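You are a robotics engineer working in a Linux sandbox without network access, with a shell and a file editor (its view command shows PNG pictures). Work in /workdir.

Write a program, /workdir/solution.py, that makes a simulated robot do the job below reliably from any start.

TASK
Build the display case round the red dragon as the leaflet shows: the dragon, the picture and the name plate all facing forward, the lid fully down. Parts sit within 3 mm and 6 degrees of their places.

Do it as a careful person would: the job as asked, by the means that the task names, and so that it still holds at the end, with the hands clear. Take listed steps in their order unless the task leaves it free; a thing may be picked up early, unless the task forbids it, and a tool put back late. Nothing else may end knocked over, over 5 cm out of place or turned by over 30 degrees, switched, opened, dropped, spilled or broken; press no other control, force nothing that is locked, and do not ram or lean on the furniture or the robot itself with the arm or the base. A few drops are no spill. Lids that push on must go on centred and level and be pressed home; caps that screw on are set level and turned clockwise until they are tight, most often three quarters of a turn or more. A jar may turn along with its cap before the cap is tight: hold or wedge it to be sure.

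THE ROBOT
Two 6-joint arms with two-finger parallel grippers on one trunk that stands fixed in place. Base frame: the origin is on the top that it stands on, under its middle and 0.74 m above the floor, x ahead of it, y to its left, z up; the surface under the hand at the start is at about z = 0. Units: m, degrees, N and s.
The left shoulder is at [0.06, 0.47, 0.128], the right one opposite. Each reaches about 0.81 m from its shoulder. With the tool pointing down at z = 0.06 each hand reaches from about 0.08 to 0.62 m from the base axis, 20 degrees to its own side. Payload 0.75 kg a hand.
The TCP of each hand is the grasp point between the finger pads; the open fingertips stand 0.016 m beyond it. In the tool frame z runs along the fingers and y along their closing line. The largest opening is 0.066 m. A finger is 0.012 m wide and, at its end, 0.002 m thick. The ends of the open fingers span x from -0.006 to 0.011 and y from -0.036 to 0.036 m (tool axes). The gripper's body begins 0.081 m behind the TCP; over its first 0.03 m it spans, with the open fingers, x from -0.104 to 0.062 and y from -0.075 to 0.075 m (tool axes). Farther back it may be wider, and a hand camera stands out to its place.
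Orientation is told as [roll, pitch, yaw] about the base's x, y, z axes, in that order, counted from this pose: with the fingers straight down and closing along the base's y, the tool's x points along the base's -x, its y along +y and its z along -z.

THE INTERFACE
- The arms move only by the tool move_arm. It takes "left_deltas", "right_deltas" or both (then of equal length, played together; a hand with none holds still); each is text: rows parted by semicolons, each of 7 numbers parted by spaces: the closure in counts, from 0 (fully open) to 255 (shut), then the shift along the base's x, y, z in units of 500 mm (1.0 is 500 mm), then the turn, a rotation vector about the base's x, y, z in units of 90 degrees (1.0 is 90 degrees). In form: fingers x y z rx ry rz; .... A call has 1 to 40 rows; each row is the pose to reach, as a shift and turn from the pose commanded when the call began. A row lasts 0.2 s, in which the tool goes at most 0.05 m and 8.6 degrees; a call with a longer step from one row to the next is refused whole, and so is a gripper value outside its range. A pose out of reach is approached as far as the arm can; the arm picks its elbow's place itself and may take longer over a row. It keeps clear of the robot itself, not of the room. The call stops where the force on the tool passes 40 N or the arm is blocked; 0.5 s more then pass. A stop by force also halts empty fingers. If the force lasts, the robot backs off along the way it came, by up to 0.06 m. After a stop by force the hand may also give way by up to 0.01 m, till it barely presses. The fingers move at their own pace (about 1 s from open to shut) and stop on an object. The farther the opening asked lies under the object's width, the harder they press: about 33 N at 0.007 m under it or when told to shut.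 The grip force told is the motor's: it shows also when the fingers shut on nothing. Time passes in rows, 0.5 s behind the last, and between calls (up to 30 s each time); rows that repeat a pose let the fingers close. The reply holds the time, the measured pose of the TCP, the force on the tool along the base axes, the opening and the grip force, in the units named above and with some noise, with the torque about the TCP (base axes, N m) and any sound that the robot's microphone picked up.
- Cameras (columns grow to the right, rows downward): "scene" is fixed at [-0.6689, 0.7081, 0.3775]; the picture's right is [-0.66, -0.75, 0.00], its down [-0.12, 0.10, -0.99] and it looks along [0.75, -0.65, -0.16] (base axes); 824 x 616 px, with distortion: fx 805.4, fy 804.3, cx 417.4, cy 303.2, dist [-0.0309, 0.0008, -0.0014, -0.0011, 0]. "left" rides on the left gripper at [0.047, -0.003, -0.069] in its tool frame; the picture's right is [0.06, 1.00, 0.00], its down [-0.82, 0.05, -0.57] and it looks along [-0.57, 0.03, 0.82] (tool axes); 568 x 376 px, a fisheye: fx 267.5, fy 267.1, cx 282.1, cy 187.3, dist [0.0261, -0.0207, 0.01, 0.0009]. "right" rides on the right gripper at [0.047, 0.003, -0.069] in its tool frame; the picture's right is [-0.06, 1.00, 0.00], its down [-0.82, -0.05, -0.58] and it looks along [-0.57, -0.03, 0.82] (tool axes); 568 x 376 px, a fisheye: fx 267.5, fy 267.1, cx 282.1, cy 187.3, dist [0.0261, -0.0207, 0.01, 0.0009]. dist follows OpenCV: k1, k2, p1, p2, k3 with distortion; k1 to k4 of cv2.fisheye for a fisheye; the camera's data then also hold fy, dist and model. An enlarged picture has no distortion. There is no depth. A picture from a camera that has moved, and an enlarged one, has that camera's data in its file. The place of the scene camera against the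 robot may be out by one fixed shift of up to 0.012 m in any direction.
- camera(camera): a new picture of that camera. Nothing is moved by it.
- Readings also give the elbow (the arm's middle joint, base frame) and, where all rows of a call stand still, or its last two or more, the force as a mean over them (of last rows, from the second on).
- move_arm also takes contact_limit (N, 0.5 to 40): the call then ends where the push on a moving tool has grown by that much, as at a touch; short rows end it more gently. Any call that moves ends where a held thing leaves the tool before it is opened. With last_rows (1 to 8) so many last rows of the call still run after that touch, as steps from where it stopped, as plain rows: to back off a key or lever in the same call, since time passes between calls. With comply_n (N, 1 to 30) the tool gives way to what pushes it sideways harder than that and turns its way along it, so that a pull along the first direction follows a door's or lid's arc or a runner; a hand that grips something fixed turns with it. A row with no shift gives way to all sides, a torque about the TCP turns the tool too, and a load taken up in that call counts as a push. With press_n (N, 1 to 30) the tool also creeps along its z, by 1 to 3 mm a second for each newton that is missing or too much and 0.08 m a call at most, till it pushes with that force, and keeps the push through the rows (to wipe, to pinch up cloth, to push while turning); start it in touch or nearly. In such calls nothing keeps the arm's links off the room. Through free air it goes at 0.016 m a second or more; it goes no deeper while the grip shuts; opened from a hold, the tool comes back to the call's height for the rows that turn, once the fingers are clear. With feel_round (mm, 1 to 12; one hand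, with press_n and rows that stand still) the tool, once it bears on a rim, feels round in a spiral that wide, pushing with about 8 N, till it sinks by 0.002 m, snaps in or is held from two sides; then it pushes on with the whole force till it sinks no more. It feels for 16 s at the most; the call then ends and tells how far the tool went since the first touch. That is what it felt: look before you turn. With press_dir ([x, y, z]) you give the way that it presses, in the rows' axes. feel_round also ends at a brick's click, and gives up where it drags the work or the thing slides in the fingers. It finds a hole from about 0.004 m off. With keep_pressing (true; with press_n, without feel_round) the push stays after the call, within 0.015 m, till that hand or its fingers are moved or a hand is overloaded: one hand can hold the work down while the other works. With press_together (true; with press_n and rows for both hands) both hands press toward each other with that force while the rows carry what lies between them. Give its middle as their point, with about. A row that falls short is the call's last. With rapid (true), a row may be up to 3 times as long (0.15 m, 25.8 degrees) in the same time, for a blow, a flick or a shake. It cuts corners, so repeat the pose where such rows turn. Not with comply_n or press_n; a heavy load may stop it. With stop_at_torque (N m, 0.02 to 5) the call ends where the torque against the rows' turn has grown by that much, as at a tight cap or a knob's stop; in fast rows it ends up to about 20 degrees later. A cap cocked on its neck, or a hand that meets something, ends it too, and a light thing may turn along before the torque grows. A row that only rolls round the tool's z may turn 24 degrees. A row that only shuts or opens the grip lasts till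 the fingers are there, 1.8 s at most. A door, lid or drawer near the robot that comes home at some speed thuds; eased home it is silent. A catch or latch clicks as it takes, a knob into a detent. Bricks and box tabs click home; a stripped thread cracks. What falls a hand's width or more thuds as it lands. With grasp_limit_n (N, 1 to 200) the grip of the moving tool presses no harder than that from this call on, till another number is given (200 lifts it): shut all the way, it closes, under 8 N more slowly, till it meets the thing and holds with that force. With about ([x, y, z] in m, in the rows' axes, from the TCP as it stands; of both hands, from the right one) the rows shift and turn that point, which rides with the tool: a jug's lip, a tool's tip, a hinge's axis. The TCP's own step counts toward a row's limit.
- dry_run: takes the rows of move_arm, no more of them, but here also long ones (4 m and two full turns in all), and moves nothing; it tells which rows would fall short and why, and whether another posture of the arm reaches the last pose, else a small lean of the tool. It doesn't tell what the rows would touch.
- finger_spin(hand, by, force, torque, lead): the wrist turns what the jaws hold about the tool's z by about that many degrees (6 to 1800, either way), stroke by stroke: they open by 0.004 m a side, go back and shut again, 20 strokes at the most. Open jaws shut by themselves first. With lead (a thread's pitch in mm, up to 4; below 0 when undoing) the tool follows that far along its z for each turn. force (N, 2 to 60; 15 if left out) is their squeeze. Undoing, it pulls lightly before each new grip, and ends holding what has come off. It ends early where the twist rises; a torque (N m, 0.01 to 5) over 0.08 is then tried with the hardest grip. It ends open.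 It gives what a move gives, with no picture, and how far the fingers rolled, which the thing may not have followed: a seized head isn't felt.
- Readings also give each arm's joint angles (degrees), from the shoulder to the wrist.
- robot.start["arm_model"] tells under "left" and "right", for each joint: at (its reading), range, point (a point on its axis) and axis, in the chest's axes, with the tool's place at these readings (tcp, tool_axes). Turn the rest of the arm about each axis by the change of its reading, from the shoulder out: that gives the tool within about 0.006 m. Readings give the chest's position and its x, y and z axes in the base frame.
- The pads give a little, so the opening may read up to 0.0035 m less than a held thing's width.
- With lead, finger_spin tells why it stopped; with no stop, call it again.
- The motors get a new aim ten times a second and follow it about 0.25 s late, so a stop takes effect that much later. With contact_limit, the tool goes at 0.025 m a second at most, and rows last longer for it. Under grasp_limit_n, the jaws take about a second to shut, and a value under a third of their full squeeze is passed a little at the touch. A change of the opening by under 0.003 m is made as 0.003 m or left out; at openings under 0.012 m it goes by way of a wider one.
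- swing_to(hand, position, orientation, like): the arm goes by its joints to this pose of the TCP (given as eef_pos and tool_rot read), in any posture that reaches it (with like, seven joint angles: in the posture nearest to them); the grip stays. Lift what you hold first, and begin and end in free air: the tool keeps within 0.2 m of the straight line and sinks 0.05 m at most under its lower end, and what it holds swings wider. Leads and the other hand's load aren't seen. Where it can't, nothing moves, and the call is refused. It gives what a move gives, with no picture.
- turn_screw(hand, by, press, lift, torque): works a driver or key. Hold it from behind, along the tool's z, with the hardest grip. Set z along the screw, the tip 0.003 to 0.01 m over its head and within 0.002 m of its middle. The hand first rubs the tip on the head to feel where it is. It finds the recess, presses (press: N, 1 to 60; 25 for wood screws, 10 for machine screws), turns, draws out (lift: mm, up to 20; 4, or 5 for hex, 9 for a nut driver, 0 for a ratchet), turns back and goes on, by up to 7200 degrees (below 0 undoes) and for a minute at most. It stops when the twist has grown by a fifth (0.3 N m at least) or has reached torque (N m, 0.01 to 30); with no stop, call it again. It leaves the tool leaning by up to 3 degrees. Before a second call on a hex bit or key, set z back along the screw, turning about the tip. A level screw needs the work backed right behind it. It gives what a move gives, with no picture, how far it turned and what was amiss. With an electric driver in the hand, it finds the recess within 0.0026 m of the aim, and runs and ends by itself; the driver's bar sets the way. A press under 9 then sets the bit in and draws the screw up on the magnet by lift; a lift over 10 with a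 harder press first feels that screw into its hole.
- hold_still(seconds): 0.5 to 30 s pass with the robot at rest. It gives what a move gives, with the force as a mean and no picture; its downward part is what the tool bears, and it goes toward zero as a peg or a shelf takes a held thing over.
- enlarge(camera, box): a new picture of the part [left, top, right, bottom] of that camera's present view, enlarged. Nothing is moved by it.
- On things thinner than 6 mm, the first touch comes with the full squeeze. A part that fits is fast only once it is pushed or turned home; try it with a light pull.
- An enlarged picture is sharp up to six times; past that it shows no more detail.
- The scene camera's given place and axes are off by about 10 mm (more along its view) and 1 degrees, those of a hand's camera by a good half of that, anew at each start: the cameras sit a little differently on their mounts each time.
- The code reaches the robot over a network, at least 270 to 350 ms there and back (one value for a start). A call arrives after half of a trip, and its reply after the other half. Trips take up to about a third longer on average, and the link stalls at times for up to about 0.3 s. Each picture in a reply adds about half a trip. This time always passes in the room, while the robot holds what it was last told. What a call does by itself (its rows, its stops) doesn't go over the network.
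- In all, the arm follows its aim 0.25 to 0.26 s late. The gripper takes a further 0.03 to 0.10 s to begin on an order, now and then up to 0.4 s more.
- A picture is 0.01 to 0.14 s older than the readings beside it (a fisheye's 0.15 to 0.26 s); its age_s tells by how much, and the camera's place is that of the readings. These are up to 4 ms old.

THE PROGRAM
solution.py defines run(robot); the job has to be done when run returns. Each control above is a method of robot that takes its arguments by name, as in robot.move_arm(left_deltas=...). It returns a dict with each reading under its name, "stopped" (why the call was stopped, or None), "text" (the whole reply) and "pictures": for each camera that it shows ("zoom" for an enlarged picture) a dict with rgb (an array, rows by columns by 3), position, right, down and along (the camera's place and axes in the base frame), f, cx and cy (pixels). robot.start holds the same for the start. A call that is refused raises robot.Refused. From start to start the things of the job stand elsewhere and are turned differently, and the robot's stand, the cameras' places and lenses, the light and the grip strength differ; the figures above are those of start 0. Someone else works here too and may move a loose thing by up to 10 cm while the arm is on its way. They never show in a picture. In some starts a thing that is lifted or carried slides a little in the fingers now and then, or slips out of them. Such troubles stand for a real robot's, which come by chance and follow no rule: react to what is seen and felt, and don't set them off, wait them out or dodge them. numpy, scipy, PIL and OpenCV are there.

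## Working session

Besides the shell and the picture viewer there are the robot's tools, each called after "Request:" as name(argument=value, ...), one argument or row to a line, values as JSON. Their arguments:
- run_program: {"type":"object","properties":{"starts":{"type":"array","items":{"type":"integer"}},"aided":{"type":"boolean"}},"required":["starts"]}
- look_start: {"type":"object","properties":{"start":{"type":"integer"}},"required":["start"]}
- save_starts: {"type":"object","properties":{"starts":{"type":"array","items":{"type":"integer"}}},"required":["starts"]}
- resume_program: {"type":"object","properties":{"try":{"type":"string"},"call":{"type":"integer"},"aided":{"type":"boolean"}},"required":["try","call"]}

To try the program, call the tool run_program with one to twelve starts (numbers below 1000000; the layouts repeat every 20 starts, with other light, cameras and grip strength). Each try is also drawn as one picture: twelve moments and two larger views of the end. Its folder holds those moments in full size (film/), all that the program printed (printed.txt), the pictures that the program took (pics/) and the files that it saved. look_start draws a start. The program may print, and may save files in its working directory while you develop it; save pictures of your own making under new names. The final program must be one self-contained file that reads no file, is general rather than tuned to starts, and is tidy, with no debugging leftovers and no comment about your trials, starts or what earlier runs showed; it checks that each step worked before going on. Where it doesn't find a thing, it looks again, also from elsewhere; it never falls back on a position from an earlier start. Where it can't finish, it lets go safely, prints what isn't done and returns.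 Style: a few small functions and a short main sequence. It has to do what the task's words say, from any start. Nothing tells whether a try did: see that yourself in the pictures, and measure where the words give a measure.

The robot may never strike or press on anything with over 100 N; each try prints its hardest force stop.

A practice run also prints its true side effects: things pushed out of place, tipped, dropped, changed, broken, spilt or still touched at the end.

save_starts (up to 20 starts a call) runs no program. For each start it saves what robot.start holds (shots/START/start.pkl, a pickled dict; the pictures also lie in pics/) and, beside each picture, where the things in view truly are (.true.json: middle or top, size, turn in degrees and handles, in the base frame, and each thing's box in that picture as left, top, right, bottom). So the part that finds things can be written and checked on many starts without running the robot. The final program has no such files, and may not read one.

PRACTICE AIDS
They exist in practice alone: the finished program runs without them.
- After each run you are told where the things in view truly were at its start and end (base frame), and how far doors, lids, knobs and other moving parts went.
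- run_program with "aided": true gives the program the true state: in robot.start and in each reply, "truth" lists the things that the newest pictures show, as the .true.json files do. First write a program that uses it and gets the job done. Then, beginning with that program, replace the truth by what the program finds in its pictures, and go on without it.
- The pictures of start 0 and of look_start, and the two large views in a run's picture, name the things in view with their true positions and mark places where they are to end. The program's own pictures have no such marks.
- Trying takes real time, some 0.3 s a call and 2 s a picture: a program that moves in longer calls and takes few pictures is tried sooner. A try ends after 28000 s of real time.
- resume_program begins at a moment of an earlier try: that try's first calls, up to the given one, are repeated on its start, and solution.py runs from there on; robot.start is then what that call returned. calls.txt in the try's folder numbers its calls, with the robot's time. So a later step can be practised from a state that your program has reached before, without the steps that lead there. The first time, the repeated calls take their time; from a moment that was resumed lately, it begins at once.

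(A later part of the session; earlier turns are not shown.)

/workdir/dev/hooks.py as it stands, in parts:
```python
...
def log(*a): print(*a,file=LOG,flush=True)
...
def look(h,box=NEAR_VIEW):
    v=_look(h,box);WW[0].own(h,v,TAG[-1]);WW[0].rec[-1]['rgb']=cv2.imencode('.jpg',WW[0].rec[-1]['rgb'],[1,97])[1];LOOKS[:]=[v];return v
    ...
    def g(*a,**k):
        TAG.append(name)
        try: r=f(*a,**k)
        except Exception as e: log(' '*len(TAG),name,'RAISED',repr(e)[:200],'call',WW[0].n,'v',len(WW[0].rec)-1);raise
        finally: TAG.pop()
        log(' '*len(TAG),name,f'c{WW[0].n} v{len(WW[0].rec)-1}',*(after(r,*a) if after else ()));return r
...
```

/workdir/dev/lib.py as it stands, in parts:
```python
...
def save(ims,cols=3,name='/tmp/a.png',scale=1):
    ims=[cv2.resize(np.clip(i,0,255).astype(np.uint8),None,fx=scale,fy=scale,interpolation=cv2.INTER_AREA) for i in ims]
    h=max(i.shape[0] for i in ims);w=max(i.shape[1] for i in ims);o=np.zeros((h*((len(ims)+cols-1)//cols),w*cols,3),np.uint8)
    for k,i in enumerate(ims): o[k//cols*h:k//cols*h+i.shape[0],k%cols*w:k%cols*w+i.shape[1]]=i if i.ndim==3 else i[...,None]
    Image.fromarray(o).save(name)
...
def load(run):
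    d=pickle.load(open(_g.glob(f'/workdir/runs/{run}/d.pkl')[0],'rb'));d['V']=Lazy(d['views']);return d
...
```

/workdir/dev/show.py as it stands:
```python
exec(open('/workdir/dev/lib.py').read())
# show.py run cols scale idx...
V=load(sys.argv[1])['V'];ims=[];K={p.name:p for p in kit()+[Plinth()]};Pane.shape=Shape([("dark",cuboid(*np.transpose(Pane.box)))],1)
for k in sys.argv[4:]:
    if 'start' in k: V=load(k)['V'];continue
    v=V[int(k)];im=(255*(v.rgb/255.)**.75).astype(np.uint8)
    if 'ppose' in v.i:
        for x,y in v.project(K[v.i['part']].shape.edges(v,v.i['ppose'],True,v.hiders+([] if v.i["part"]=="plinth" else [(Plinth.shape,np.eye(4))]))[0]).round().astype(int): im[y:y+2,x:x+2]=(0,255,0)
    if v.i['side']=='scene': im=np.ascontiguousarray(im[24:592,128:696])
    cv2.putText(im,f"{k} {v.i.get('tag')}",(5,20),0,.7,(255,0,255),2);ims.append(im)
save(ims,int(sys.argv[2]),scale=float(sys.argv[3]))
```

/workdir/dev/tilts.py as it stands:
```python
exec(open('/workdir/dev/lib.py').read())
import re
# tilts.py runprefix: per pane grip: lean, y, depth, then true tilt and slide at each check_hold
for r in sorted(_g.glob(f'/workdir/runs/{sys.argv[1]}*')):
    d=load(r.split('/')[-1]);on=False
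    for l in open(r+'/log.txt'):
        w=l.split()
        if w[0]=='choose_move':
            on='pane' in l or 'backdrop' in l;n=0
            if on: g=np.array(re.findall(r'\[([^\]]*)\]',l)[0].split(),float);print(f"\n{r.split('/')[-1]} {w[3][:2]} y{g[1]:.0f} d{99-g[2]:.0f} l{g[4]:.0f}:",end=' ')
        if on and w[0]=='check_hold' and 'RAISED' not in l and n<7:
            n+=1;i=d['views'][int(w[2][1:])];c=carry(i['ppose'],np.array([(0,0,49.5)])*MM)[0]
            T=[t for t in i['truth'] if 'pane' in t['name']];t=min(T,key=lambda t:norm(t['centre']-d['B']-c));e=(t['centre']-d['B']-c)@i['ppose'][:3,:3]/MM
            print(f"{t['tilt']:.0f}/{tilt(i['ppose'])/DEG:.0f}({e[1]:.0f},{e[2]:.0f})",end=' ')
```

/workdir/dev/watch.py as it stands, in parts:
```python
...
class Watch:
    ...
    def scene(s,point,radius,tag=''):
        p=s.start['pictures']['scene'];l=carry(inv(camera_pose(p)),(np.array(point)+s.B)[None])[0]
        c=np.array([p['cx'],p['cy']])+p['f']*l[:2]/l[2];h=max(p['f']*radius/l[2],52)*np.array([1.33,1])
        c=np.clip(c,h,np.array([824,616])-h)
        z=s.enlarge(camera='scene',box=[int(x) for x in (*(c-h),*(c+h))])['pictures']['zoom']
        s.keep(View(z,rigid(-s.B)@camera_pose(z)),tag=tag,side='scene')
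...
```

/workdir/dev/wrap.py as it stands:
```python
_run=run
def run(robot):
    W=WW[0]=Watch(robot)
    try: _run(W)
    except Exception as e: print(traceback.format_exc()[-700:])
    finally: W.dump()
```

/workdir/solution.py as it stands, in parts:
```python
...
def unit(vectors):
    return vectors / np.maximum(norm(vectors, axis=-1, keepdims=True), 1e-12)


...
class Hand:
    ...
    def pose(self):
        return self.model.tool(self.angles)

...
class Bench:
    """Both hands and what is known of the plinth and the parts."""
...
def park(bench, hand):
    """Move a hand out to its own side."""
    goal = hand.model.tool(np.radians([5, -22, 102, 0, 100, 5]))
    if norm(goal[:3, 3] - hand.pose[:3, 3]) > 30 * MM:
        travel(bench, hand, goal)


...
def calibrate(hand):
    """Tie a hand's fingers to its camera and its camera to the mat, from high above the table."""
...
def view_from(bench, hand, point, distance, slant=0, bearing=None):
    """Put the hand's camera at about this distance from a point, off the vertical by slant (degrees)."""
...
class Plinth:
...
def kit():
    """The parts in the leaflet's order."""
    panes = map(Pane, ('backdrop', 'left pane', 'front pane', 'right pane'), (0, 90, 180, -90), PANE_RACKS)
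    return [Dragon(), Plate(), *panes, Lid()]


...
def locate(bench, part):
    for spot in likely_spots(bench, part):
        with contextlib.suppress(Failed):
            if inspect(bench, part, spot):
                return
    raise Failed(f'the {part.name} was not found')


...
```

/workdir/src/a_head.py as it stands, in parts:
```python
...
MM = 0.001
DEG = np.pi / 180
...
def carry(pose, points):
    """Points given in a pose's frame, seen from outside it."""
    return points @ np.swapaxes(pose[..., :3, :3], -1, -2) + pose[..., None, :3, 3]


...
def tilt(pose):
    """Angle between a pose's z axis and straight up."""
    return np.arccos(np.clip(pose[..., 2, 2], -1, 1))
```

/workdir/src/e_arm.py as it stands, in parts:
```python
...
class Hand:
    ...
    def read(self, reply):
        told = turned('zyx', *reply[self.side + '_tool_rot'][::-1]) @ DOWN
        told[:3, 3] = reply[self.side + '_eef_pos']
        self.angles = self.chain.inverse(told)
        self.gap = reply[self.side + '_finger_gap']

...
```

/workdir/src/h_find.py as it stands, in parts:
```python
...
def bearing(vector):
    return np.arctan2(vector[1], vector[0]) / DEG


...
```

Request:
run_program(
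  starts=[203,204,208,218],
  aided=true,
)

```text
start 203: the program ran to its end; ended at 2188 s after 1506 calls; force stops 0; side effects: none; picture: runs/046_start203/film.png
truly, at the start (base frame, m): dragon figurine middle [0.203, -0.027, 0.049], turned 2.0 degrees; name plate middle [0.254, -0.161, 0.02], turned -117.0 degrees; backdrop panel middle [0.429, 0.18, 0.058], turned -90.0 degrees; acrylic pane middle [0.369, 0.18, 0.058], turned -90.0 degrees; acrylic pane middle [0.309, 0.18, 0.058], turned -90.0 degrees; acrylic pane middle [0.249, 0.18, 0.058], turned -90.0 degrees; case lid middle [0.395, -0.19, 0.025], turned -90.0 degrees; case plinth middle [0.336, -0.005, 0.073], turned -90.0 degrees; work board middle [0.34, -0.005, 0.016], turned -90.0 degrees; display case leaflet middle [0.6, -0.005, 0.133], turned -90.0 degrees
truly, at the end (base frame, m): dragon figurine middle [0.352, -0.008, 0.075], turned -90.0 degrees; name plate middle [0.275, -0.005, 0.043], turned -90.0 degrees; backdrop panel middle [0.401, -0.006, 0.088], turned -90.0 degrees; acrylic pane middle [0.351, 0.044, 0.088], turned 180.0 degrees; acrylic pane middle [0.301, -0.006, 0.088], turned -90.0 degrees; acrylic pane middle [0.351, -0.056, 0.088], turned 180.0 degrees; case lid middle [0.351, -0.005, 0.147], turned 0.0 degrees
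Trying again: the left pane does not go in.
Trying again: the left pane does not go in.
Trying again: the left pane does not go in.
Trying again: the left pane does not go in.
The display case is built.

start 204: the program ran to its end; ended at 1032 s after 630 calls; force stops 0; side effects: none; picture: runs/046_start204/film.png
truly, at the start (base frame, m): dragon figurine middle [0.208, -0.172, 0.049], turned 117.0 degrees; name plate middle [0.258, -0.205, 0.02], turned -81.0 degrees; backdrop panel middle [0.429, 0.13, 0.058], turned -90.0 degrees; acrylic pane middle [0.369, 0.13, 0.058], turned -90.0 degrees; acrylic pane middle [0.309, 0.13, 0.058], turned -90.0 degrees; acrylic pane middle [0.249, 0.13, 0.058], turned -90.0 degrees; case lid middle [0.381, -0.267, 0.025], turned -171.0 degrees; case plinth middle [0.336, -0.055, 0.073], turned -90.0 degrees; work board middle [0.34, -0.055, 0.016], turned -90.0 degrees; display case leaflet middle [0.6, -0.058, 0.133], turned -90.0 degrees
truly, at the end (base frame, m): dragon figurine middle [0.35, -0.056, 0.075], turned -90.0 degrees; name plate middle [0.274, -0.055, 0.043], turned -90.0 degrees; backdrop panel middle [0.4, -0.055, 0.088], turned -90.0 degrees; acrylic pane middle [0.35, -0.005, 0.088], turned 0.0 degrees; acrylic pane middle [0.3, -0.055, 0.088], turned 90.0 degrees; acrylic pane middle [0.35, -0.105, 0.088], turned -180.0 degrees; case lid middle [0.35, -0.055, 0.147], turned 90.0 degrees
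Trying again: the lid is no longer where it was.
The display case is built.

start 208: the program ran to its end; ended at 1201 s after 796 calls; force stops 0; side effects: none; picture: runs/046_start208/film.png
truly, at the start (base frame, m): dragon figurine middle [0.207, 0.026, 0.049], turned 119.0 degrees; name plate middle [0.201, -0.093, 0.02], turned 144.0 degrees; backdrop panel middle [0.429, 0.18, 0.058], turned -90.0 degrees; acrylic pane middle [0.369, 0.18, 0.058], turned -90.0 degrees; acrylic pane middle [0.309, 0.18, 0.058], turned -90.0 degrees; acrylic pane middle [0.249, 0.18, 0.058], turned -90.0 degrees; case lid middle [0.411, -0.184, 0.025], turned -77.0 degrees; case plinth middle [0.336, -0.005, 0.073], turned -90.0 degrees; work board middle [0.34, -0.005, 0.016], turned -90.0 degrees; display case leaflet middle [0.6, -0.005, 0.133], turned -90.0 degrees
truly, at the end (base frame, m): dragon figurine middle [0.351, -0.006, 0.075], turned -91.0 degrees; name plate middle [0.274, -0.006, 0.043], turned -90.0 degrees; backdrop panel middle [0.4, -0.005, 0.088], turned -90.0 degrees; acrylic pane middle [0.35, 0.044, 0.088], turned 0.0 degrees; acrylic pane middle [0.3, -0.006, 0.088], turned -90.0 degrees; acrylic pane middle [0.252, 0.115, 0.058], turned -90.0 degrees; case lid middle [0.411, -0.184, 0.025], turned -77.0 degrees
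Trying again: the right pane does not go in.
Trying again: the right pane is not in its rack.
Trying again: the right pane is not in its rack.
Trying again: the right pane is not in its rack.
Trying again: the right pane is not in its rack.
Stopped: the right pane is not in its rack. Not in place: right pane, lid.

start 218: the program ran to its end; ended at 729 s after 498 calls; force stops 0; side effects: none; picture: runs/046_start218/film.png
truly, at the start (base frame, m): dragon figurine middle [0.145, -0.146, 0.049], turned 178.0 degrees; name plate middle [0.116, -0.076, 0.02], turned -38.0 degrees; backdrop panel middle [0.329, 0.18, 0.058], turned -90.0 degrees; acrylic pane middle [0.269, 0.18, 0.058], turned -90.0 degrees; acrylic pane middle [0.209, 0.18, 0.058], turned -90.0 degrees; acrylic pane middle [0.149, 0.18, 0.058], turned -90.0 degrees; case lid middle [0.315, -0.211, 0.025], turned 77.0 degrees; case plinth middle [0.236, -0.005, 0.073], turned -90.0 degrees; display case leaflet middle [0.5, -0.005, 0.133], turned -90.0 degrees; work board middle [0.24, -0.005, 0.016], turned -90.0 degrees
truly, at the end (base frame, m): dragon figurine middle [0.25, -0.006, 0.075], turned -91.0 degrees; name plate middle [0.174, -0.005, 0.043], turned -90.0 degrees; backdrop panel middle [0.3, -0.005, 0.088], turned -90.0 degrees; acrylic pane middle [0.25, 0.045, 0.088], turned 0.0 degrees; acrylic pane middle [0.2, -0.005, 0.088], turned 90.0 degrees; acrylic pane middle [0.25, -0.055, 0.088], turned 180.0 degrees; case lid middle [0.25, -0.005, 0.147], turned -90.0 degrees
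Trying again: the right arm was stopped: stopped in row 4 (right hand): the held thing left the tool; the commanded pose is now the measured one.
The display case is built.
```

```bash
cd /workdir; python3 dev/tilts.py 046 | cut -c1-200; sh dev/lg 046_start208 | awk '/choose_move.*right pane/{f=1} f' | cut -c1-200 | head -75
```

```text
046_start203 ba y0 d48 l-27: 1/1(-0,-1) 1/0(0,-1) 0/0(0,-1) 0/0(1,-0) 
046_start203 le y0 d48 l6: 1/1(0,-0) 1/1(0,0) 0/0(0,0) 1/1(-0,-0) 1/1(-0,-0) 1/1(1,-0) 1/1(-0,0) 
046_start203 le y-0 d48 l9: 1/1(0,-1) 1/1(0,-0) 0/0(1,-0) 1/1(1,-1) 0/0(1,-1) 1/1(0,0) 1/1(0,-1) 
046_start203 le y-0 d48 l9: 1/1(-0,-1) 1/1(0,0) 1/0(-0,-0) 1/1(-0,-1) 0/0(0,-2) 1/1(-0,-8) 1/1(0,-8) 
046_start203 le y-0 d48 l9: 1/1(0,-1) 1/1(1,-0) 0/0(1,-0) 1/1(1,0) 1/1(1,-0) 1/1(1,-0) 1/1(1,-0) 
046_start203 le y-0 d48 l9: 1/1(-1,-1) 1/1(-0,0) 1/0(1,-0) 
046_start203 fr y0 d48 l9: 1/1(-0,-0) 1/1(0,0) 0/0(-0,0) 
046_start203 ri y0 d44 l-36: 1/1(-0,0) 0/0(-0,1) 1/0(1,0) 
046_start204 ba y-0 d48 l-39: 1/1(-1,-0) 1/1(-0,-0) 0/0(-0,-0) 1/1(0,-0) 0/0(-0,-1) 1/1(0,-0) 1/1(-1,-1) 
046_start204 le y0 d48 l-30: 1/1(-1,0) 1/1(-1,-0) 0/0(-0,-0) 
046_start204 fr y0 d48 l-24: 1/1(-0,-0) 1/0(0,-1) 0/0(-0,-1) 
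046_start204 ri y0 d48 l-27: 1/1(0,-1) 0/0(0,-1) 0/0(-0,-1) 0/1(0,-1) 1/1(0,-1) 
046_start208 ba y0 d48 l-30: 1/1(-0,0) 0/0(-0,-5) 1/0(0,-5) 
046_start208 le y0 d48 l9: 1/1(-0,-0) 1/1(0,-0) 0/0(-0,0) 0/0(0,0) 
046_start208 fr y0 d48 l12: 1/1(0,0) 0/0(-0,-0) 0/0(0,0) 
046_start208 ri y0 d44 l-36: 1/1(-4,-25) 0/1(-4,-24) 1/0(-4,-24) 1/0(-4,-24) 0/0(-3,-25) 1/1(-4,-24) 2/1(-6,-24) 
046_start218 ba y0 d48 l12: 1/1(0,1) 1/0(-0,0) 0/0(0,-0) 
046_start218 le y0 d48 l-0: 1/1(0,1) 1/1(-0,1) 0/0(0,0) 0/0(0,-0) 
046_start218 fr y0 d48 l-3: 1/1(-0,-0) 1/1(0,-6) 0/0(-1,-6) 0/1(-0,-6) 
046_start218 ri y-0 d48 l-30: 1/1(0,1) 1/1(-0,-6) 1/0(-0,-6) 
 choose_move c370 v84 right pane right [0 0 55 -0 -36 90] 0.003 [9.9 -49.6 38 0 0 -90 ] 0.1
 travel c371 v84 [-3 -2 0]
 travel c372 v84 [-1 0 0]
 L c373 v85 loc1 j0.6 m0.54 [-90 185 8 0 -1 0] 
 settle 0.0,-1.0,2.9 -1.0,1.2,0.1
 L c378 v86 loc1 j0.6 m0.54 [-90 185 8 0 -1 0] 
 settle 0.9,-0.8,0.7
 L c381 v87 loc1 j0.4 m0.54 [-90 185 8 0 -1 0] 
 H c384 v88 loc1 j0.2 m0.54 at [-90.3 185.7 68.1 -0.1 -0.9 0.1] tip [-0 -0.2 55.6] gap 1.9 
 pick c384 v88
 travel c385 v88 [0 1 -5]
 H c386 v89 loc1 j0.6 m0.54 at [9 -48.5 176.2 -0.7 0.4 -89.9] tip [-0 -0.2 55.6] gap 1.9 
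 settle -0.6,-0.4,-5.9 -1.0,-0.0,-1.6
 lower c391 v89 -100.3,235.2,90.2@30.0 -1.2,0.1,-0.2@134.0 -1.4,0.3,0.2@138.3 -0.3,0.5,0.2@139.0
 H c393 v90 loc1 j1.0 m0.54 at [9.9 -50.2 183.7 -0 -0.2 -90.1] tip [-0 -0.2 55.6] gap 1.9 
 settle 1.2,-0.3,0.2 -0.3,1.4,-0.7 0.0,0.2,-1.4
 lower c408 v90 -0.6,0.3,0.1@128.5 -0.6,0.1,-0.0@126.0 -0.8,0.2,0.1@125.2 -0.9,0.2,0.1@125.4
 H c410 v91 loc1 j0.4 m0.54 at [10.8 -49.7 176.8 0.5 -0.1 -90.2] tip [-0 -0.2 55.6] gap 1.9 
 settle 0.5,0.7,0.2 -0.4,0.2,1.0
 lower c419 v91 0.3,-0.0,-0.1@129.4 0.3,-0.3,-0.0@126.7 0.5,-0.2,-0.1@125.4 0.4,-0.1,0.0@125.6
 H c421 v92 loc1 j0.4 m0.54 at [9.1 -50.8 176 -0.4 -0.2 -90.1] tip [-0 -0.2 55.6] gap 1.9 
 settle -0.2,-0.4,1.6
 lower c428 v92 -1.3,0.0,0.3@128.0 -1.3,-0.1,0.2@125.8 -1.6,0.1,0.3@124.5 -1.7,0.1,0.3@124.7
 H c430 v93 loc1 j0.4 m0.54 at [11.7 -50.2 173.8 0.9 0.3 -90.1] tip [-0 -0.2 55.6] gap 1.9 
 settle 0.6,-0.1,0.2 -0.3,-0.5,-0.7
 lower c448 v93 3.0,-0.8,-0.4@106.1 3.1,-0.8,-0.3@103.4 2.9,-0.5,-0.4@102.5 3.4,0.2,-0.2@102.0
 H c450 v94 loc1 j0.3 m0.54 at [13.8 -49.9 160.3 0.4 0.6 -90.1] tip [-0 -0.2 55.6] gap 1.9 
 settle 3.8,-1.8,8.5 0.0,-0.9,6.3 3.5,-0.1,2.4 3.7,-0.9,-0.9 -1.5,0.6,-0.4 -2.9,0.1,0.1
 lower c466 v94 -2.3,0.4,0.2@109.6 1.1,-0.3,0.0@107.1 2.3,-0.5,-0.1@106.2 4.6,-1.2,-0.3@104.4
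 H c468 v95 loc1 j0.4 m0.54 at [5.8 -49.8 147.7 -0.7 -0.4 -89.9] tip [-0 -0.2 55.6] gap 1.9 
 settle -1.7,1.8,-4.5 -2.6,0.6,-4.3 -2.5,-0.3,-3.9 -0.7,0.2,0.3
 lower c480 v95 -0.7,0.1,0.0@111.2 -0.6,-0.2,-0.1@108.2 1.3,-0.2,0.0@107.4 2.7,-0.0,0.0@106.3
 H c482 v96 loc1 j0.3 m0.54 at [9.3 -49.8 154.7 -0.3 -0.6 -90.1] tip [-0 -0.2 55.6] gap 1.9 
 settle -0.6,0.2,-0.1 -0.2,-0.4,-0.8
 lower c491 v96 0.5,1.1,0.2@110.3 1.3,0.3,0.2@107.1 1.5,0.7,0.2@106.9 3.2,0.8,0.3@106.0
 H c493 v97 loc1 j0.3 m0.54 at [13.2 -50.5 158 1.7 0 -89.9] tip [-0 -0.2 55.6] gap 1.9 
 settle -0.4,-1.4,-0.8 0.7,1.3,0.8 -0.7,-0.3,-0.5
 lower c504 v97 1.9,0.3,-0.0@110.1 3.0,-0.3,0.1@107.0 3.4,0.1,0.1@106.8 5.3,0.5,-0.0@106.1
 H c506 v98 loc1 j0.3 m0.54 at [7 -50.3 155.3 -1.6 -0.2 -89.9] tip [-0 -0.2 55.6] gap 1.9 
 settle 0.5,0.4,-0.3 1.1,-0.8,-2.0 0.2,0.5,-1.4
 lower c516 v98 -3.2,-0.1,-0.1@111.1 -2.0,0.1,-0.2@109.7 -2.0,0.2,-0.1@108.0 -1.3,0.9,0.3@107.7
 H c518 v99 loc1 j0.2 m0.54 at [9.7 -48.2 159.2 0.2 -0.2 -90.2] tip [-0 -0.2 55.6] gap 1.9 
 settle -1.1,-0.1,3.0 0.5,-0.5,1.7 -0.3,0.3,-0.5
 lower c530 v99 0.2,0.2,0.1@109.6 0.9,0.0,0.2@107.4 3.1,0.2,0.2@106.5 4.2,0.6,0.3@105.8
 H c532 v100 loc1 j0.4 m0.54 at [9 -50.5 154.6 -0.1 -0.5 -90 ] tip [-0 -0.2 55.6] gap 1.9 
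 settle -0.7,-0.5,-0.9 -0.1,0.0,-0.1
 lower c540 v100 -1.0,-0.7,0.2@109.9 -0.7,-0.8,0.2@107.9 0.7,-0.6,0.2@107.2 2.0,-0.2,0.3@106.4
 H c542 v101 loc1 j0.3 m0.54 at [11.6 -50 157.9 0.7 -0.1 -89.9] tip [-0 -0.2 55.6] gap 1.9 
 settle -0.0,0.1,0.6
 lower c549 v101 0.3,-0.0,0.1@109.8 0.8,0.1,0.1@108.0 2.4,0.1,0.2@106.7 3.9,0.4,0.3@106.2
 H c551 v102 loc1 j0.6 m0.54 at [8.7 -50.7 155.5 -0.7 -0.3 -89.8] tip [-0 -0.2 55.6] gap 1.9 
 settle 0.5,0.4,-1.2 -0.6,0.2,-0.3
 lower c559 v102 -1.4,-0.2,0.1@110.2 -0.7,0.0,0.2@107.8 -0.0,0.3,0.2@107.4 1.6,0.3,0.2@106.3
 enter RAISED Failed('the right pane does not go in') call 559 v 102
 put RAISED Failed('the right pane does not go in') call 560 v 102
 H c561 v103 loc1 j1.3 m0.54 at [9.5 -50.7 176.4 -0.1 0 -90.3] tip [-0 -0.2 61.9] gap 1.9 
 travel c562 v103 [-1 1 5]
 H c563 v104 loc1 j0.9 m0.54 at [-89.3 187.4 80.9 0.7 -1.9 -0 ] tip [-0 -0.2 61.9] gap 1.9 
 settle -0.1,0.1,-2.7 0.5,0.8,1.4
 lower c581 v104 -0.8,0.9,0.4@36.2 -1.2,-0.7,0.4@32.2 -0.5,1.0,0.4@32.5 -0.5,1.0,0.5@30.3
 H c583 v105 loc1 j0.5 m0.54 at [-87.3 186.9 59 1 -1.4 -0.2] tip [-0 -0.2 61.9] gap 1.9 
 settle 0.9,1.1,14.7 0.3,0.6,14.4
 lower c587 v105 1.4,2.9,0.0@51.3 1.1,2.6,-0.1@51.0
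 H c589 v106 loc1 j0.2 m0.54 at [-91.1 181.4 59 -0.7 -0.8 -0.1] tip [-0 -0.2 61.9] gap 1.9 
 settle -0.9,-2.2,-11.6 -0.1,0.2,1.0
 lower c607 v106 -0.1,2.0,0.1@30.5 -0.2,1.3,0.1@27.5 -0.1,1.7,0.1@26.7 -0.1,2.5,0.1@26.7
 H c609 v107 loc1 j0.2 m0.54 at [-89.7 185.1 50.8 -0.2 -0.9 0 ] tip [-0 -0.2 61.9] gap 1.9 
 settle 0.4,1.1,0.6 0.6,0.5,-1.8 -0.8,-0.7,-3.9 0.3,-0.6,-2.3
 lower c622 v107 -0.7,-2.3,0.1@28.8 -0.5,-0.9,0.1@26.2 -0.6,-0.6,0.1@26.3 -0.4,-0.0,0.1@26.3
 H c624 v108 loc1 j0.2 m0.54 at [-88.7 190.1 58.9 2.2 -1.3 -0.5] tip [-0 -0.2 61.9] gap 1.9 
 settle 2.2,3.0,15.4 0.9,2.2,14.7
 lower c628 v108 2.7,7.1,-0.3@51.0 1.7,6.2,-0.1@50.3
 H c630 v109 loc1 j0.7 m0.54 at [-91.2 179.4 64.8 -1.9 -0.9 0.2] tip [-0 -0.2 61.9] gap 1.9 
 settle -1.0,-2.7,-10.5 0.2,0.7,-1.0 -0.3,-0.6,-2.4 0.0,0.4,1.6
 lower c643 v109 -2.6,-0.9,0.4@53.3 -2.5,-1.5,0.2@50.4 -2.2,-0.9,0.2@49.8 -2.1,-0.9,0.1@48.9
```

```bash
cd /workdir; sh dev/lg 046_start203 | grep "locate.*plinth"; sh dev/lg 046_start203 | awk '/choose_move.*left pane/{f++} f==1' | grep -v "settle\| H c" | cut -c1-200 | head -32; sh dev/lg 046_start203 | awk '/choose_move.*left pane/{f++} f==5' | cut -c1-200 | head -24
```

```text
 locate c19 v12 plinth [0.1 0.2 -0 0 0 -0 ]
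 locate c142 v47 plinth [0.1 0.2 -0 0 0 -0 ]
 locate c189 v59 plinth [-0.1 0 -0 0 -0 -0.1]
 locate c284 v69 plinth [0.2 0.2 -0 0 0 -0.1]
 locate c527 v93 plinth [-0 -0.1 -0 -0 -0 -0.2]
 locate c768 v117 plinth [0.2 0.1 -0 0 -0 -0.2]
 locate c1010 v141 plinth [0.1 -0 -0 0 -0 -0.2]
 locate c1246 v165 plinth [0.1 -0 -0 0 0 -0.2]
 locate c1320 v174 plinth [0.4 -0.2 -0 0 0 -0.2]
 locate c1391 v183 plinth [0.2 -0.7 -0 -0 -0 -0.2]
 locate c1470 v192 plinth [0.2 -0.3 -0 0 -0 -0.2]
 choose_move c286 v70 left pane left [0 0 51 0 6 90] 0.003 [10.1 49.5 38 -0 -0 89.9] 0.1
 travel c287 v70 [-2 -0 2]
 L c288 v71 loc1 j0.6 m0.56 [30 185 8 0 -1 0] 
 L c293 v72 loc1 j0.2 m0.56 [30 185 8 0 -1 0] 
 L c300 v73 loc1 j0.3 m0.56 [30 185 8 0 -1 0] 
 pick c303 v74
 travel c305 v74 [-2 -2 1]
 lower c325 v75 -1.5,-2.7,-0.4@114.0 -1.3,-3.0,-0.5@110.5 -1.2,-3.4,-0.5@108.7 -1.1,-3.3,-0.6@105.4
 lower c336 v76 0.1,-1.0,-0.4@101.2 0.3,-1.3,-0.4@99.5 -0.4,-0.8,-0.1@98.5 -0.4,-0.9,-0.2@98.1
 lower c347 v77 -0.6,-0.2,0.3@103.3 -0.8,-0.0,0.1@99.6 -0.5,0.2,0.2@98.4 -0.3,0.1,0.2@97.8
 lower c358 v78 0.9,-0.2,0.0@103.4 0.8,0.2,-0.1@99.1 0.6,0.2,-0.1@98.2 0.6,0.0,-0.1@97.8
 lower c370 v79 -3.1,1.1,0.2@101.3 -2.4,-0.1,0.1@99.0 -2.4,-0.4,0.1@99.0 -2.3,-0.7,0.0@99.0
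 lower c385 v80 1.8,-0.3,-0.2@103.3 2.2,-1.0,-0.2@102.5 2.0,-0.7,-0.2@99.0 1.8,-1.3,-0.0@99.1
 lower c397 v81 -0.1,-0.0,-0.1@103.0 -0.2,0.0,-0.1@99.8 -0.9,-0.1,0.1@98.4 -0.3,-0.0,0.1@98.1
 lower c407 v82 0.5,-0.8,0.1@101.3 0.1,-0.2,-0.0@98.4 0.1,-0.1,-0.0@98.2 0.3,-0.6,-0.1@97.9
 lower c419 v83 -3.4,-2.1,-0.1@103.2 -3.5,-1.8,-0.1@100.5 -3.5,-1.8,-0.1@100.3 -3.7,-2.1,-0.3@100.0
 lower c429 v84 2.4,-0.4,-0.0@102.9 2.6,-0.9,-0.2@99.4 2.6,-0.6,-0.2@98.6 2.7,-0.6,-0.2@98.5
 lower c440 v85 0.5,-1.5,-0.0@104.5 0.3,-1.2,-0.0@100.5 0.5,-1.6,-0.1@100.0 0.6,-1.1,-0.1@98.8
 lower c454 v86 -1.1,-0.6,0.0@102.0 -1.1,-0.4,0.0@98.9 -0.8,-0.6,-0.0@98.6 -0.6,-1.0,-0.0@98.4
 lower c469 v87 -0.6,-0.9,0.0@103.7 -0.6,-0.4,-0.0@102.4 -0.4,-0.0,0.1@100.8 -0.4,-0.1,0.1@100.8
 lower c482 v88 1.7,-0.3,-0.1@104.9 1.4,0.5,-0.2@101.3 1.3,0.3,-0.3@101.2 1.2,-0.0,-0.1@101.0
 enter RAISED Failed('the left pane does not go in') call 482 v 88
 put RAISED Failed('the left pane does not go in') call 483 v 88
 travel c486 v89 [-1 1 0]
 lower c502 v90 0.2,-0.9,-0.1@37.1 0.7,-1.0,-0.2@34.2 1.0,-1.6,-0.2@31.6 0.3,-1.3,-0.2@28.8
 lower c517 v91 -0.2,-1.2,0.0@24.2 0.4,-1.6,0.1@20.6 0.4,-1.9,0.1@18.3 0.8,-1.8,0.1@16.2
 enter c517 v91
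 headroom c517 v91 0
 lower c521 v91 1.0,-2.8,-0.2@10.6 -0.1,-1.7,-0.2@4.7 1.1,-1.7,-0.3@1.7 2.7,-2.3,-0.3@1.4
 put c523 v91
 inspect c527 v93 plinth True [10 0 36] m0.57 [-0 -0.1 -0 -0 -0 -0.2] 
 locate c527 v93 plinth [-0 -0.1 -0 -0 -0 -0.2]
 choose_move c1248 v166 left pane left [-0 -0 51 0 9 -90] 0.003 [10.2 49.5 38 0 0 -90.2] 0.1
 travel c1249 v166 [1 1 1]
 L c1250 v167 loc1 j1.3 m0.58 [30 181 8 0 -1 0] 
 settle -0.1,-0.1,1.7 -0.3,0.2,0.2
 L c1255 v168 loc1 j0.5 m0.58 [30 181 8 0 -1 0] 
 settle 1.0,-0.1,1.0 0.7,-0.4,-1.2
 L c1260 v169 loc1 j0.9 m0.58 [30 181 8 0 -1 0] 
 H c1263 v170 loc1 j1.1 m0.58 at [29.2 182.7 77.4 0.2 -1 0.4] tip [0 0.5 48.9] gap 2.0 
 pick c1263 v170
 travel c1264 v170 [-0 1 3]
 H c1265 v171 loc1 j0.7 m0.58 at [10.6 50.1 185.1 0.5 -0.2 -89.9] tip [0 0.5 48.9] gap 2.0 
 settle -0.1,-1.0,-1.7
 lower c1281 v171 -1.9,-0.9,-0.1@109.1 -1.5,-1.8,-0.1@108.6 -0.6,-2.1,-0.2@106.1 0.2,-2.2,-0.1@102.9
 H c1283 v172 loc1 j0.4 m0.58 at [10.6 49.3 147.9 0.3 -0.3 -90.2] tip [0 0.5 48.9] gap 2.0 
 settle 0.8,0.9,-1.1 -0.3,1.4,-2.1 -0.4,0.3,-0.2
 lower c1299 v172 0.5,0.1,-0.1@93.7 0.5,-0.1,-0.1@90.6 0.5,-0.2,0.1@86.3 0.4,-0.3,0.2@82.8
 enter c1299 v172
 headroom c1299 v172 0
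 lower c1314 v172 0.7,0.3,0.1@15.0 0.8,-0.1,0.1@7.3 0.3,0.1,-0.0@2.3 0.8,0.1,0.3@-0.6
 put c1316 v172
 inspect c1320 v174 plinth True [10 -0 36] m0.56 [0.4 -0.2 -0 0 0 -0.2] 
 locate c1320 v174 plinth [0.4 -0.2 -0 0 0 -0.2]
 find_in_rack c1322 v175 front pane [-30 185 8 0 -1 0]
 choose_move c1322 v175 front pane left [0 0 51 0 9 90] 0.003 [-39.3 0.1 38 0 0 -0.2] 0.1
```

```bash
cd /workdir; cat > dev/perr.py <<'E'
exec(open('/workdir/dev/lib.py').read())
import re
# per pane grip: mean of truth minus estimate (across, along, up, yaw), and number of pecks
for r in sorted(sum((_g.glob(f'/workdir/runs/{a}*') for a in sys.argv[1:]),[])):
    d=load(r.split('/')[-1]);on=False;E=[]
    for l in open(r+'/log.txt'):
        w=l.split()
        if w[0]=='choose_move':
            on='pane' in l or 'backdrop' in l;E=[]
            if on: g=np.array(re.findall(r'\[([^\]]*)\]',l)[0].split(),float);head=f"{r.split('/')[-1]} {w[3][:2]} {l.split('[')[0].split()[-1][0]} d{99-g[2]:.0f} l{g[4]:.0f} f{g[5]:.0f}:"
        if on and w[0]=='check_hold' and 'RAISED' not in l:
            i=d['views'][int(w[2][1:])];c=carry(i['ppose'],np.array([(0,0,49.5)])*MM)[0]
            T=[t for t in i['truth'] if 'pane' in t['name']];t=min(T,key=lambda t:norm(t['centre']-d['B']-c));e=(t['centre']-d['B']-c)@i['ppose'][:3,:3]/MM
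            E.append([*e,(t['yaw']-bearing(i['ppose'][:3,0]))%180-90,t['tilt']-tilt(i['ppose'])/DEG])
        if on and w[0]=='enter': print(head,len(E)-2,'FAIL' if 'RAISED' in l else '',np.mean(E,0).round(1));on=False
E
python3 dev/perr.py 046; python3 dev/show.py 046_start203 3 0.75 73 74 77
```

```text
046_start203 ba l d48 l-27 f-90: 2  [-0.2  0.2 -0.8 -0.1 -0.1]
046_start203 le l d48 l6 f90: 13 FAIL [ 0.2  0.2 -0.2  0.2 -0. ]
046_start203 le l d48 l9 f-90: 13 FAIL [-0.2  0.5 -0.3  0.1  0.2]
046_start203 le l d48 l9 f-90: 13 FAIL [ 0.  -0.  -5.4  0.1  0.1]
046_start203 le l d48 l9 f-90: 13 FAIL [ 0.2  0.6 -0.2  0.1  0.1]
046_start203 le l d48 l9 f-90: 1  [ 0.5 -0.  -0.3  0.2  0.3]
046_start203 fr l d48 l9 f90: 1  [ 0.4 -0.  -0.1 -0.1 -0. ]
046_start203 ri r d44 l-36 f90: 1  [ 0.4  0.1  0.4  0.1 -0.1]
046_start204 ba l d48 l-39 f-90: 6  [-0.  -0.3 -0.4  0.2  0. ]
046_start204 le l d48 l-30 f-90: 1  [-0.  -0.5 -0.1  0.1 -0. ]
046_start204 fr l d48 l-24 f90: 1  [-0.  -0.1 -0.6 -0.1  0.3]
046_start204 ri r d48 l-27 f90: 3  [-0.2  0.1 -0.7 -0.2 -0.1]
046_start208 ba l d48 l-30 f-90: 1  [ 0.1 -0.  -3.2 -0.1  0.2]
046_start208 le l d48 l9 f90: 2  [-0.2 -0.   0.1  0.1  0. ]
046_start208 fr l d48 l12 f90: 1  [ 0.   0.1  0.1 -0.2 -0.1]
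046_start208 ri r d44 l-36 f90: 13 FAIL [  0.2 -13.6 -19.5  -0.3  18. ]
046_start218 ba l d48 l12 f90: 1  [0.1 0.2 0.3 0.3 0.3]
046_start218 le l d48 l-0 f90: 2  [-0.1  0.1  0.5  0.2 -0.1]
046_start218 fr l d48 l-3 f90: 2  [-0.3 -0.2 -4.5  0.2 -0. ]
046_start218 ri r d48 l-30 f90: 1  [-0.  -0.  -3.7  0.1  0.4]
```

View /tmp/a.png

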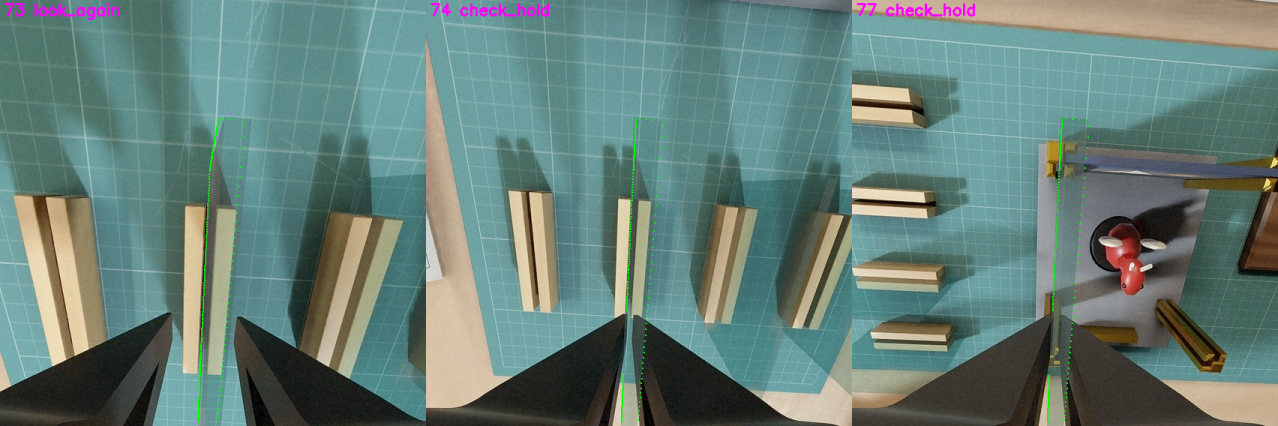

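```bash
cd /workdir; cat dev/pk2.py; cat > dev/pk3.py <<'E'
import sys,glob,re,numpy as np
# per pane grip: (along,across) of each peck just above the posts
for r in sorted(sum((glob.glob(f'/workdir/runs/{a}*') for a in sys.argv[1:]),[])):
    on=False
    for l in open(r+'/log.txt'):
        w=l.split()
        if w[0]=='choose_move':
            on='pane' in l or 'backdrop' in l;o=[];J=[]
            if on: g=np.array(re.findall(r'\[([^\]]*)\]',l)[0].split(),float);nm=w[3][:2];head=f"{r.split('_')[0][-2:]}_{r.split('start')[-1]} {nm} d{99-g[2]:.0f} l{g[4]:.0f}:"
        if on and w[0]=='check_hold' and 'RAISED' not in l: J.append(float(w[4][1:]))
        if on and w[0]=='lower' and 'RAISED' not in l:
            S=np.array([re.split('[,@]',a) for a in w[3:]],float)
            if len(S): s=S[min(1,len(S)-1)];o.append('%.1f,%.1f'%((s[0],s[1]) if nm in('le','ri') else (s[1],s[0])))
        if on and w[0]=='enter':
            if len(o)>3: print(head,f'j{np.mean(J):.1f}',*o[1:],'FAIL' if 'RAISED' in l else 'ok')
            on=False
E
python3 dev/pk3.py 046 043 029 031 027 | cut -c1-170
```

```text
exec(open('/workdir/dev/lib.py').read())
import re
# pk2.py kind runprefix.. : per peck offset at contact (in part frame) and outcome
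kind=sys.argv[1]
for pre in sys.argv[2:]:
  for d in sorted(_g.glob(f'/workdir/runs/{pre}*'),key=lambda d:int(d.split('start')[1])):
    L=open(d+'/log.txt').read().split('\n');o=[]
    for i,l in enumerate(L):
        w=l.split()
        if not w: continue
        if w[0]=='choose_move':
            name=w[3];n=0;P=[np.array(x.split(),float) for x in re.findall(r'\[([^\]]*)\]',l)];yaw=P[1][5]
            cls={'dragon':Dragon,'name':Plate,'lid':Lid}.get(name,Pane);on=cls.__name__==kind and float(w[-1])>0
            if on: o.append('\n '+d.split('/')[-1]+' '+name[:2]+('R' if ' right [' in l else 'L')+f' yaw{yaw:.0f}')
        if w[0]=='enter': on=False
        if w[0]=='lower' and on and 'RAISED' not in l:
            S=np.array([[float(x) for x in re.split('[,@]',s)] for s in w[3:]]);sh=0;n+=1
            z=cls.seat/MM;k=np.argmin(abs(S[:,3]-z-.5));xy=turned('z',-yaw)[:2,:2]@S[k,:2]+sh
            o.append(f"({xy[0]:.1f},{xy[1]:.1f},{S[k,2]:.1f})"+('IN' if L[i+1].split()[0]=='enter' and 'RAISED' not in L[i+1] else f'x{S[-1,3]:.0f}'))
    print(*o,end='')
print()
27_23 ri d38 l-45: j0.5 -0.4,0.6 1.0,-0.3 -1.9,-0.4 2.0,0.0 -1.4,0.3 0.6,-0.9 -0.8,0.2 3.0,-1.1 -2.6,-0.4 0.0,-0.9 0.6,-0.4 -2.1,-0.7 1.3,-2.0 -2.3,-1.0 0.6,-1.7 -0.3,-1.
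27_23 ri d38 l-45: j0.5 -0.0,-0.1 1.2,0.3 -1.1,0.9 1.1,-0.2 -1.6,-0.8 -0.5,-0.3 -0.4,0.1 2.3,-0.1 -2.9,0.1 -0.6,-0.3 1.2,-1.4 -0.3,-0.5 1.9,-0.6 -1.2,-1.0 0.1,-1.3 -0.7,-
27_23 ri d38 l-45: j0.4 -0.6,0.6 0.3,0.3 -2.0,-0.4 2.0,-0.8 -3.1,-0.1 0.5,-0.1 -1.0,0.4 2.1,-0.1 -3.0,-0.4 0.0,-1.1 0.8,-0.9 -0.2,-0.9 1.5,-1.4 -1.3,-1.1 0.3,-0.7 -0.4,-1
27_23 ri d38 l-45: j0.5 -0.6,0.2 0.4,-1.3 -1.3,-0.3 1.9,-0.0 -1.1,-0.4 0.4,-0.6 -0.5,0.2 3.4,-0.1 -3.1,-0.6 0.2,-0.4 0.5,-1.6 -1.0,-1.3 1.6,0.0 -2.0,-0.4 0.9,-1.0 0.3,-0.
27_23 ri d38 l-45: j0.5 -0.9,1.1 0.9,0.2 -1.1,0.2 1.5,-0.5 -1.9,-0.6 1.0,-1.3 -0.7,-0.0 2.5,0.7 -2.6,-0.7 -0.1,-1.4 1.2,-0.9 -0.1,-1.2 1.2,-0.6 -1.5,-1.2 -0.4,-0.3 0.1,-0
27_24 ba d46 l35: j0.5 -0.8,0.8 0.7,-0.4 -2.8,-1.6 0.6,0.2 ok
27_24 fr d46 l-25: j0.4 -0.2,0.7 -0.6,-0.1 0.2,-1.2 -1.8,-0.1 1.7,-0.7 ok
27_27 ba d38 l-25: j0.6 0.6,-0.5 0.9,-0.6 -0.5,0.2 ok
27_27 le d46 l-20: j0.6 -0.0,-1.0 1.1,0.1 -1.3,1.2 1.8,0.8 -2.6,1.1 -0.1,-0.3 -0.9,-0.1 2.6,0.4 -4.2,0.8 ok
27_33 ri d46 l-30: j0.5 -0.6,0.8 1.3,0.0 -0.4,1.6 1.5,-0.7 -1.9,-0.2 0.9,-0.3 ok
27_36 ba d46 l5: j0.4 0.3,-0.5 1.5,-0.1 0.0,0.0 3.2,-0.2 -1.5,0.5 0.2,0.1 ok
27_4 ba d46 l-40: j0.4 -0.4,0.3 -0.4,-0.9 -1.0,0.6 2.1,-0.4 ok
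27_4 le d38 l-30: j0.3 -0.5,0.2 -1.1,0.3 1.1,-0.3 ok
27_4 fr d46 l-25: j0.4 -0.3,0.5 -0.9,0.6 0.4,0.5 -2.0,0.1 1.6,0.6 0.2,0.1 -0.2,-0.9 -3.0,0.7 2.5,-0.0 0.5,-1.0 -1.9,-2.4 1.1,-1.0 -1.5,-0.8 0.9,-1.2 -0.1,-0.7 0.7,-0.1 -2
27_4 fr d46 l-25: j0.3 0.2,-1.6 -1.0,-1.3 0.4,0.1 -2.2,0.2 2.0,0.9 -0.7,-1.2 0.3,-0.5 -3.1,0.0 2.3,0.8 -0.3,-1.2 -0.9,0.1 0.4,-0.1 -2.2,-1.0 0.8,-2.2 -1.0,-2.1 0.3,-1.0 -
27_4 fr d46 l-25: j0.4 -0.9,-0.3 0.9,-0.0 -1.0,0.7 1.2,-0.1 -1.3,0.5 0.4,-0.6 -0.8,-0.1 2.5,-0.6 -2.6,0.9 -0.2,-0.8 0.7,-0.4 -1.0,0.9 1.9,1.3 -1.4,1.5 0.5,1.3 -0.6,0.4 2.
27_4 fr d46 l-25: j0.5 -0.4,-0.5 -0.4,0.6 1.5,0.6 -2.7,0.2 1.4,0.4 -0.5,-1.6 0.5,-0.1 -3.3,-1.3 2.6,0.7 -0.1,-0.6 -0.5,-0.7 1.7,-0.4 -2.0,-0.9 1.9,-0.2 -0.3,-0.6 0.6,-0.3
29_13 ri d30 l-30: j0.5 -0.1,-0.7 0.8,-0.4 0.4,0.4 ok
29_6 ri d42 l-15: j0.8 -0.3,0.5 -0.8,0.8 1.1,0.6 -1.1,0.4 ok
31_105 ri d38 l-21: j0.4 0.2,-0.3 -1.2,-0.3 -0.4,-1.1 -1.5,0.2 1.4,-0.2 -0.2,-0.1 0.4,-0.5 -3.6,0.1 2.9,0.8 -1.3,-1.2 -0.0,0.8 -0.5,0.2 0.7,1.0 FAIL
43_11 fr d42 l-0: j0.3 0.7,2.0 0.8,-0.4 -0.1,2.3 1.5,0.5 -1.7,-0.2 0.9,0.4 -0.3,-0.0 ok
43_18 fr d46 l-3: j0.6 0.4,-0.3 0.8,0.5 -1.4,-0.2 2.0,1.6 -1.0,0.2 -0.1,-0.4 ok
43_3 ri d26 l-36: j0.6 0.9,1.0 1.1,0.4 0.5,0.7 ok
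46_203 le d48 l6: j0.4 0.3,-1.3 -0.8,-0.0 0.8,0.2 -2.4,-0.1 2.2,-1.0 -0.2,0.0 0.1,-0.2 -3.5,-1.8 2.6,-0.9 0.3,-1.2 -1.1,-0.4 -0.6,-0.4 1.4,0.5 FAIL
46_203 le d48 l9: j0.6 0.5,-0.5 -0.0,-0.6 -1.8,-0.9 1.0,0.2 -3.7,-0.4 1.1,-0.4 0.6,-0.1 3.8,-0.6 -3.6,-0.7 -0.3,-0.4 0.2,-0.8 1.3,-0.4 -2.7,-0.9 FAIL
46_203 le d48 l9: j0.5 -0.4,-0.2 1.1,-1.1 -1.1,-0.2 1.9,-0.3 -1.3,-0.3 0.2,-1.6 -0.4,0.8 1.7,-0.9 -4.1,-1.9 0.1,0.0 -0.5,-1.1 2.3,-0.9 -1.4,-0.6 FAIL
46_203 le d48 l9: j0.4 0.4,-1.3 1.9,-0.4 -0.3,-0.8 1.9,-0.7 -2.5,-0.8 -0.3,-0.7 0.8,-0.3 4.1,-1.3 -2.6,-1.9 1.2,0.6 -1.4,-2.7 -0.5,-2.4 -2.5,-0.5 FAIL
46_204 ba d48 l-39: j0.7 0.2,0.7 0.5,-0.5 -1.2,-0.5 1.0,0.4 -2.2,0.7 -0.1,1.3 ok
46_204 ri d48 l-27: j0.5 0.3,0.1 0.3,1.1 -0.5,-0.6 ok
46_208 ri d44 l-36: j0.4 -0.6,0.1 0.3,-0.3 -1.3,-0.1 3.1,-0.8 1.1,-0.3 -0.6,-0.2 1.3,0.3 3.0,-0.3 -2.0,0.1 0.9,0.0 -0.7,-0.8 0.8,0.1 -0.7,0.0 FAIL
```

```bash
cd /workdir; cat > dev/exp7.py <<'E'
def run(robot):
    bench=Bench(robot,Plinth(),kit())
    for hand in bench.hands: calibrate(hand)
    locate(bench,bench.plinth)
    hand=bench.hands[0];park(bench,bench.hands[1])
    p=np.array([-.039,.049,.136])
    for slant,side in ((0,None),(35,0),(35,-45),(35,-90),(50,90),(50,135)):
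        try:
            view_from(bench,hand,p,.14,slant,side)
            x,y,z=carry(inv(hand.pose@hand.eye),p[None])[0]
            m=unit(np.array([x,y]))*np.arctan2(np.hypot(x,y),z)*hand.lens['f']+(hand.lens['cx'],hand.lens['cy'])
            h=np.array([36,24]);m=np.maximum(m,h);hand.look((*(m-h),*(m+h)))
        except Failed as e: print(e)
    robot.scene(p,.02)
E
cat src/*.py dev/watch.py dev/hooks.py dev/exp7.py dev/wrap.py > solution.py
```

```text
(no output)
```

Request:
run_program(
  starts=[6],
  aided=true,
)

```text
start 6: the program ran to its end; ended at 44 s after 36 calls; force stops 0; side effects: none; picture: runs/047_start6/film.png
truly, at the start (base frame, m): dragon figurine middle [0.077, -0.108, 0.044], turned -108.0 degrees; name plate middle [0.133, -0.176, 0.02], turned -66.0 degrees; backdrop panel middle [0.329, 0.23, 0.058], turned -90.0 degrees; acrylic pane middle [0.269, 0.23, 0.058], turned -90.0 degrees; acrylic pane middle [0.209, 0.23, 0.058], turned -90.0 degrees; acrylic pane middle [0.149, 0.23, 0.058], turned -90.0 degrees; case lid middle [0.259, -0.153, 0.025], turned -99.0 degrees; display case leaflet middle [0.505, 0.026, 0.133], turned -90.0 degrees; case plinth middle [0.236, 0.045, 0.073], turned -90.0 degrees; work board middle [0.24, 0.045, 0.016], turned -90.0 degrees
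truly, at the end (base frame, m): dragon figurine middle [0.077, -0.108, 0.044], turned -108.0 degrees; name plate middle [0.133, -0.176, 0.02], turned -66.0 degrees; backdrop panel middle [0.329, 0.23, 0.058], turned -90.0 degrees; acrylic pane middle [0.269, 0.23, 0.058], turned -90.0 degrees; acrylic pane middle [0.209, 0.23, 0.058], turned -90.0 degrees; acrylic pane middle [0.149, 0.23, 0.058], turned -90.0 degrees; case lid middle [0.259, -0.153, 0.025], turned -99.0 degrees; case plinth middle [0.236, 0.045, 0.073], turned -90.0 degrees; work board middle [0.24, 0.045, 0.016], turned -90.0 degrees; display case leaflet middle [0.505, 0.026, 0.133], turned -90.0 degrees
```

```bash
cd /workdir; cat > /tmp/v.py <<'E'
exec(open('/workdir/dev/lib.py').read())
d=load('047_start6');V=[d['V'][k] for k in range(len(d['V']))];V=[v for v in V if v.focal>1500 and v.i['side']!='scene']
for v in V: print(v.rgb.shape,round(v.focal),(v.pose[:3,3]/MM).round(),v.pose[:3,2].round(2))
save([255*(v.rgb/255)**.7 for v in V],3,scale=.75)
E
python3 /tmp/v.py
```

```text
(568, 568, 3) 1814 [-46.  52. 275.] [ 0.55 -0.15 -0.82]
(568, 568, 3) 1809 [ 36.  49. 255.] [-0.    0.03 -1.  ]
(568, 568, 3) 1812 [ 36.  49. 256.] [-0.01  0.03 -1.  ]
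(568, 568, 3) 1820 [-55.  -5. 266.] [ 0.62  0.34 -0.71]
(568, 568, 3) 1817 [-26. 151. 228.] [ 0.28 -0.39 -0.88]
(568, 568, 3) 1809 [-63. 152. 227.] [ 0.64 -0.44 -0.63]
```

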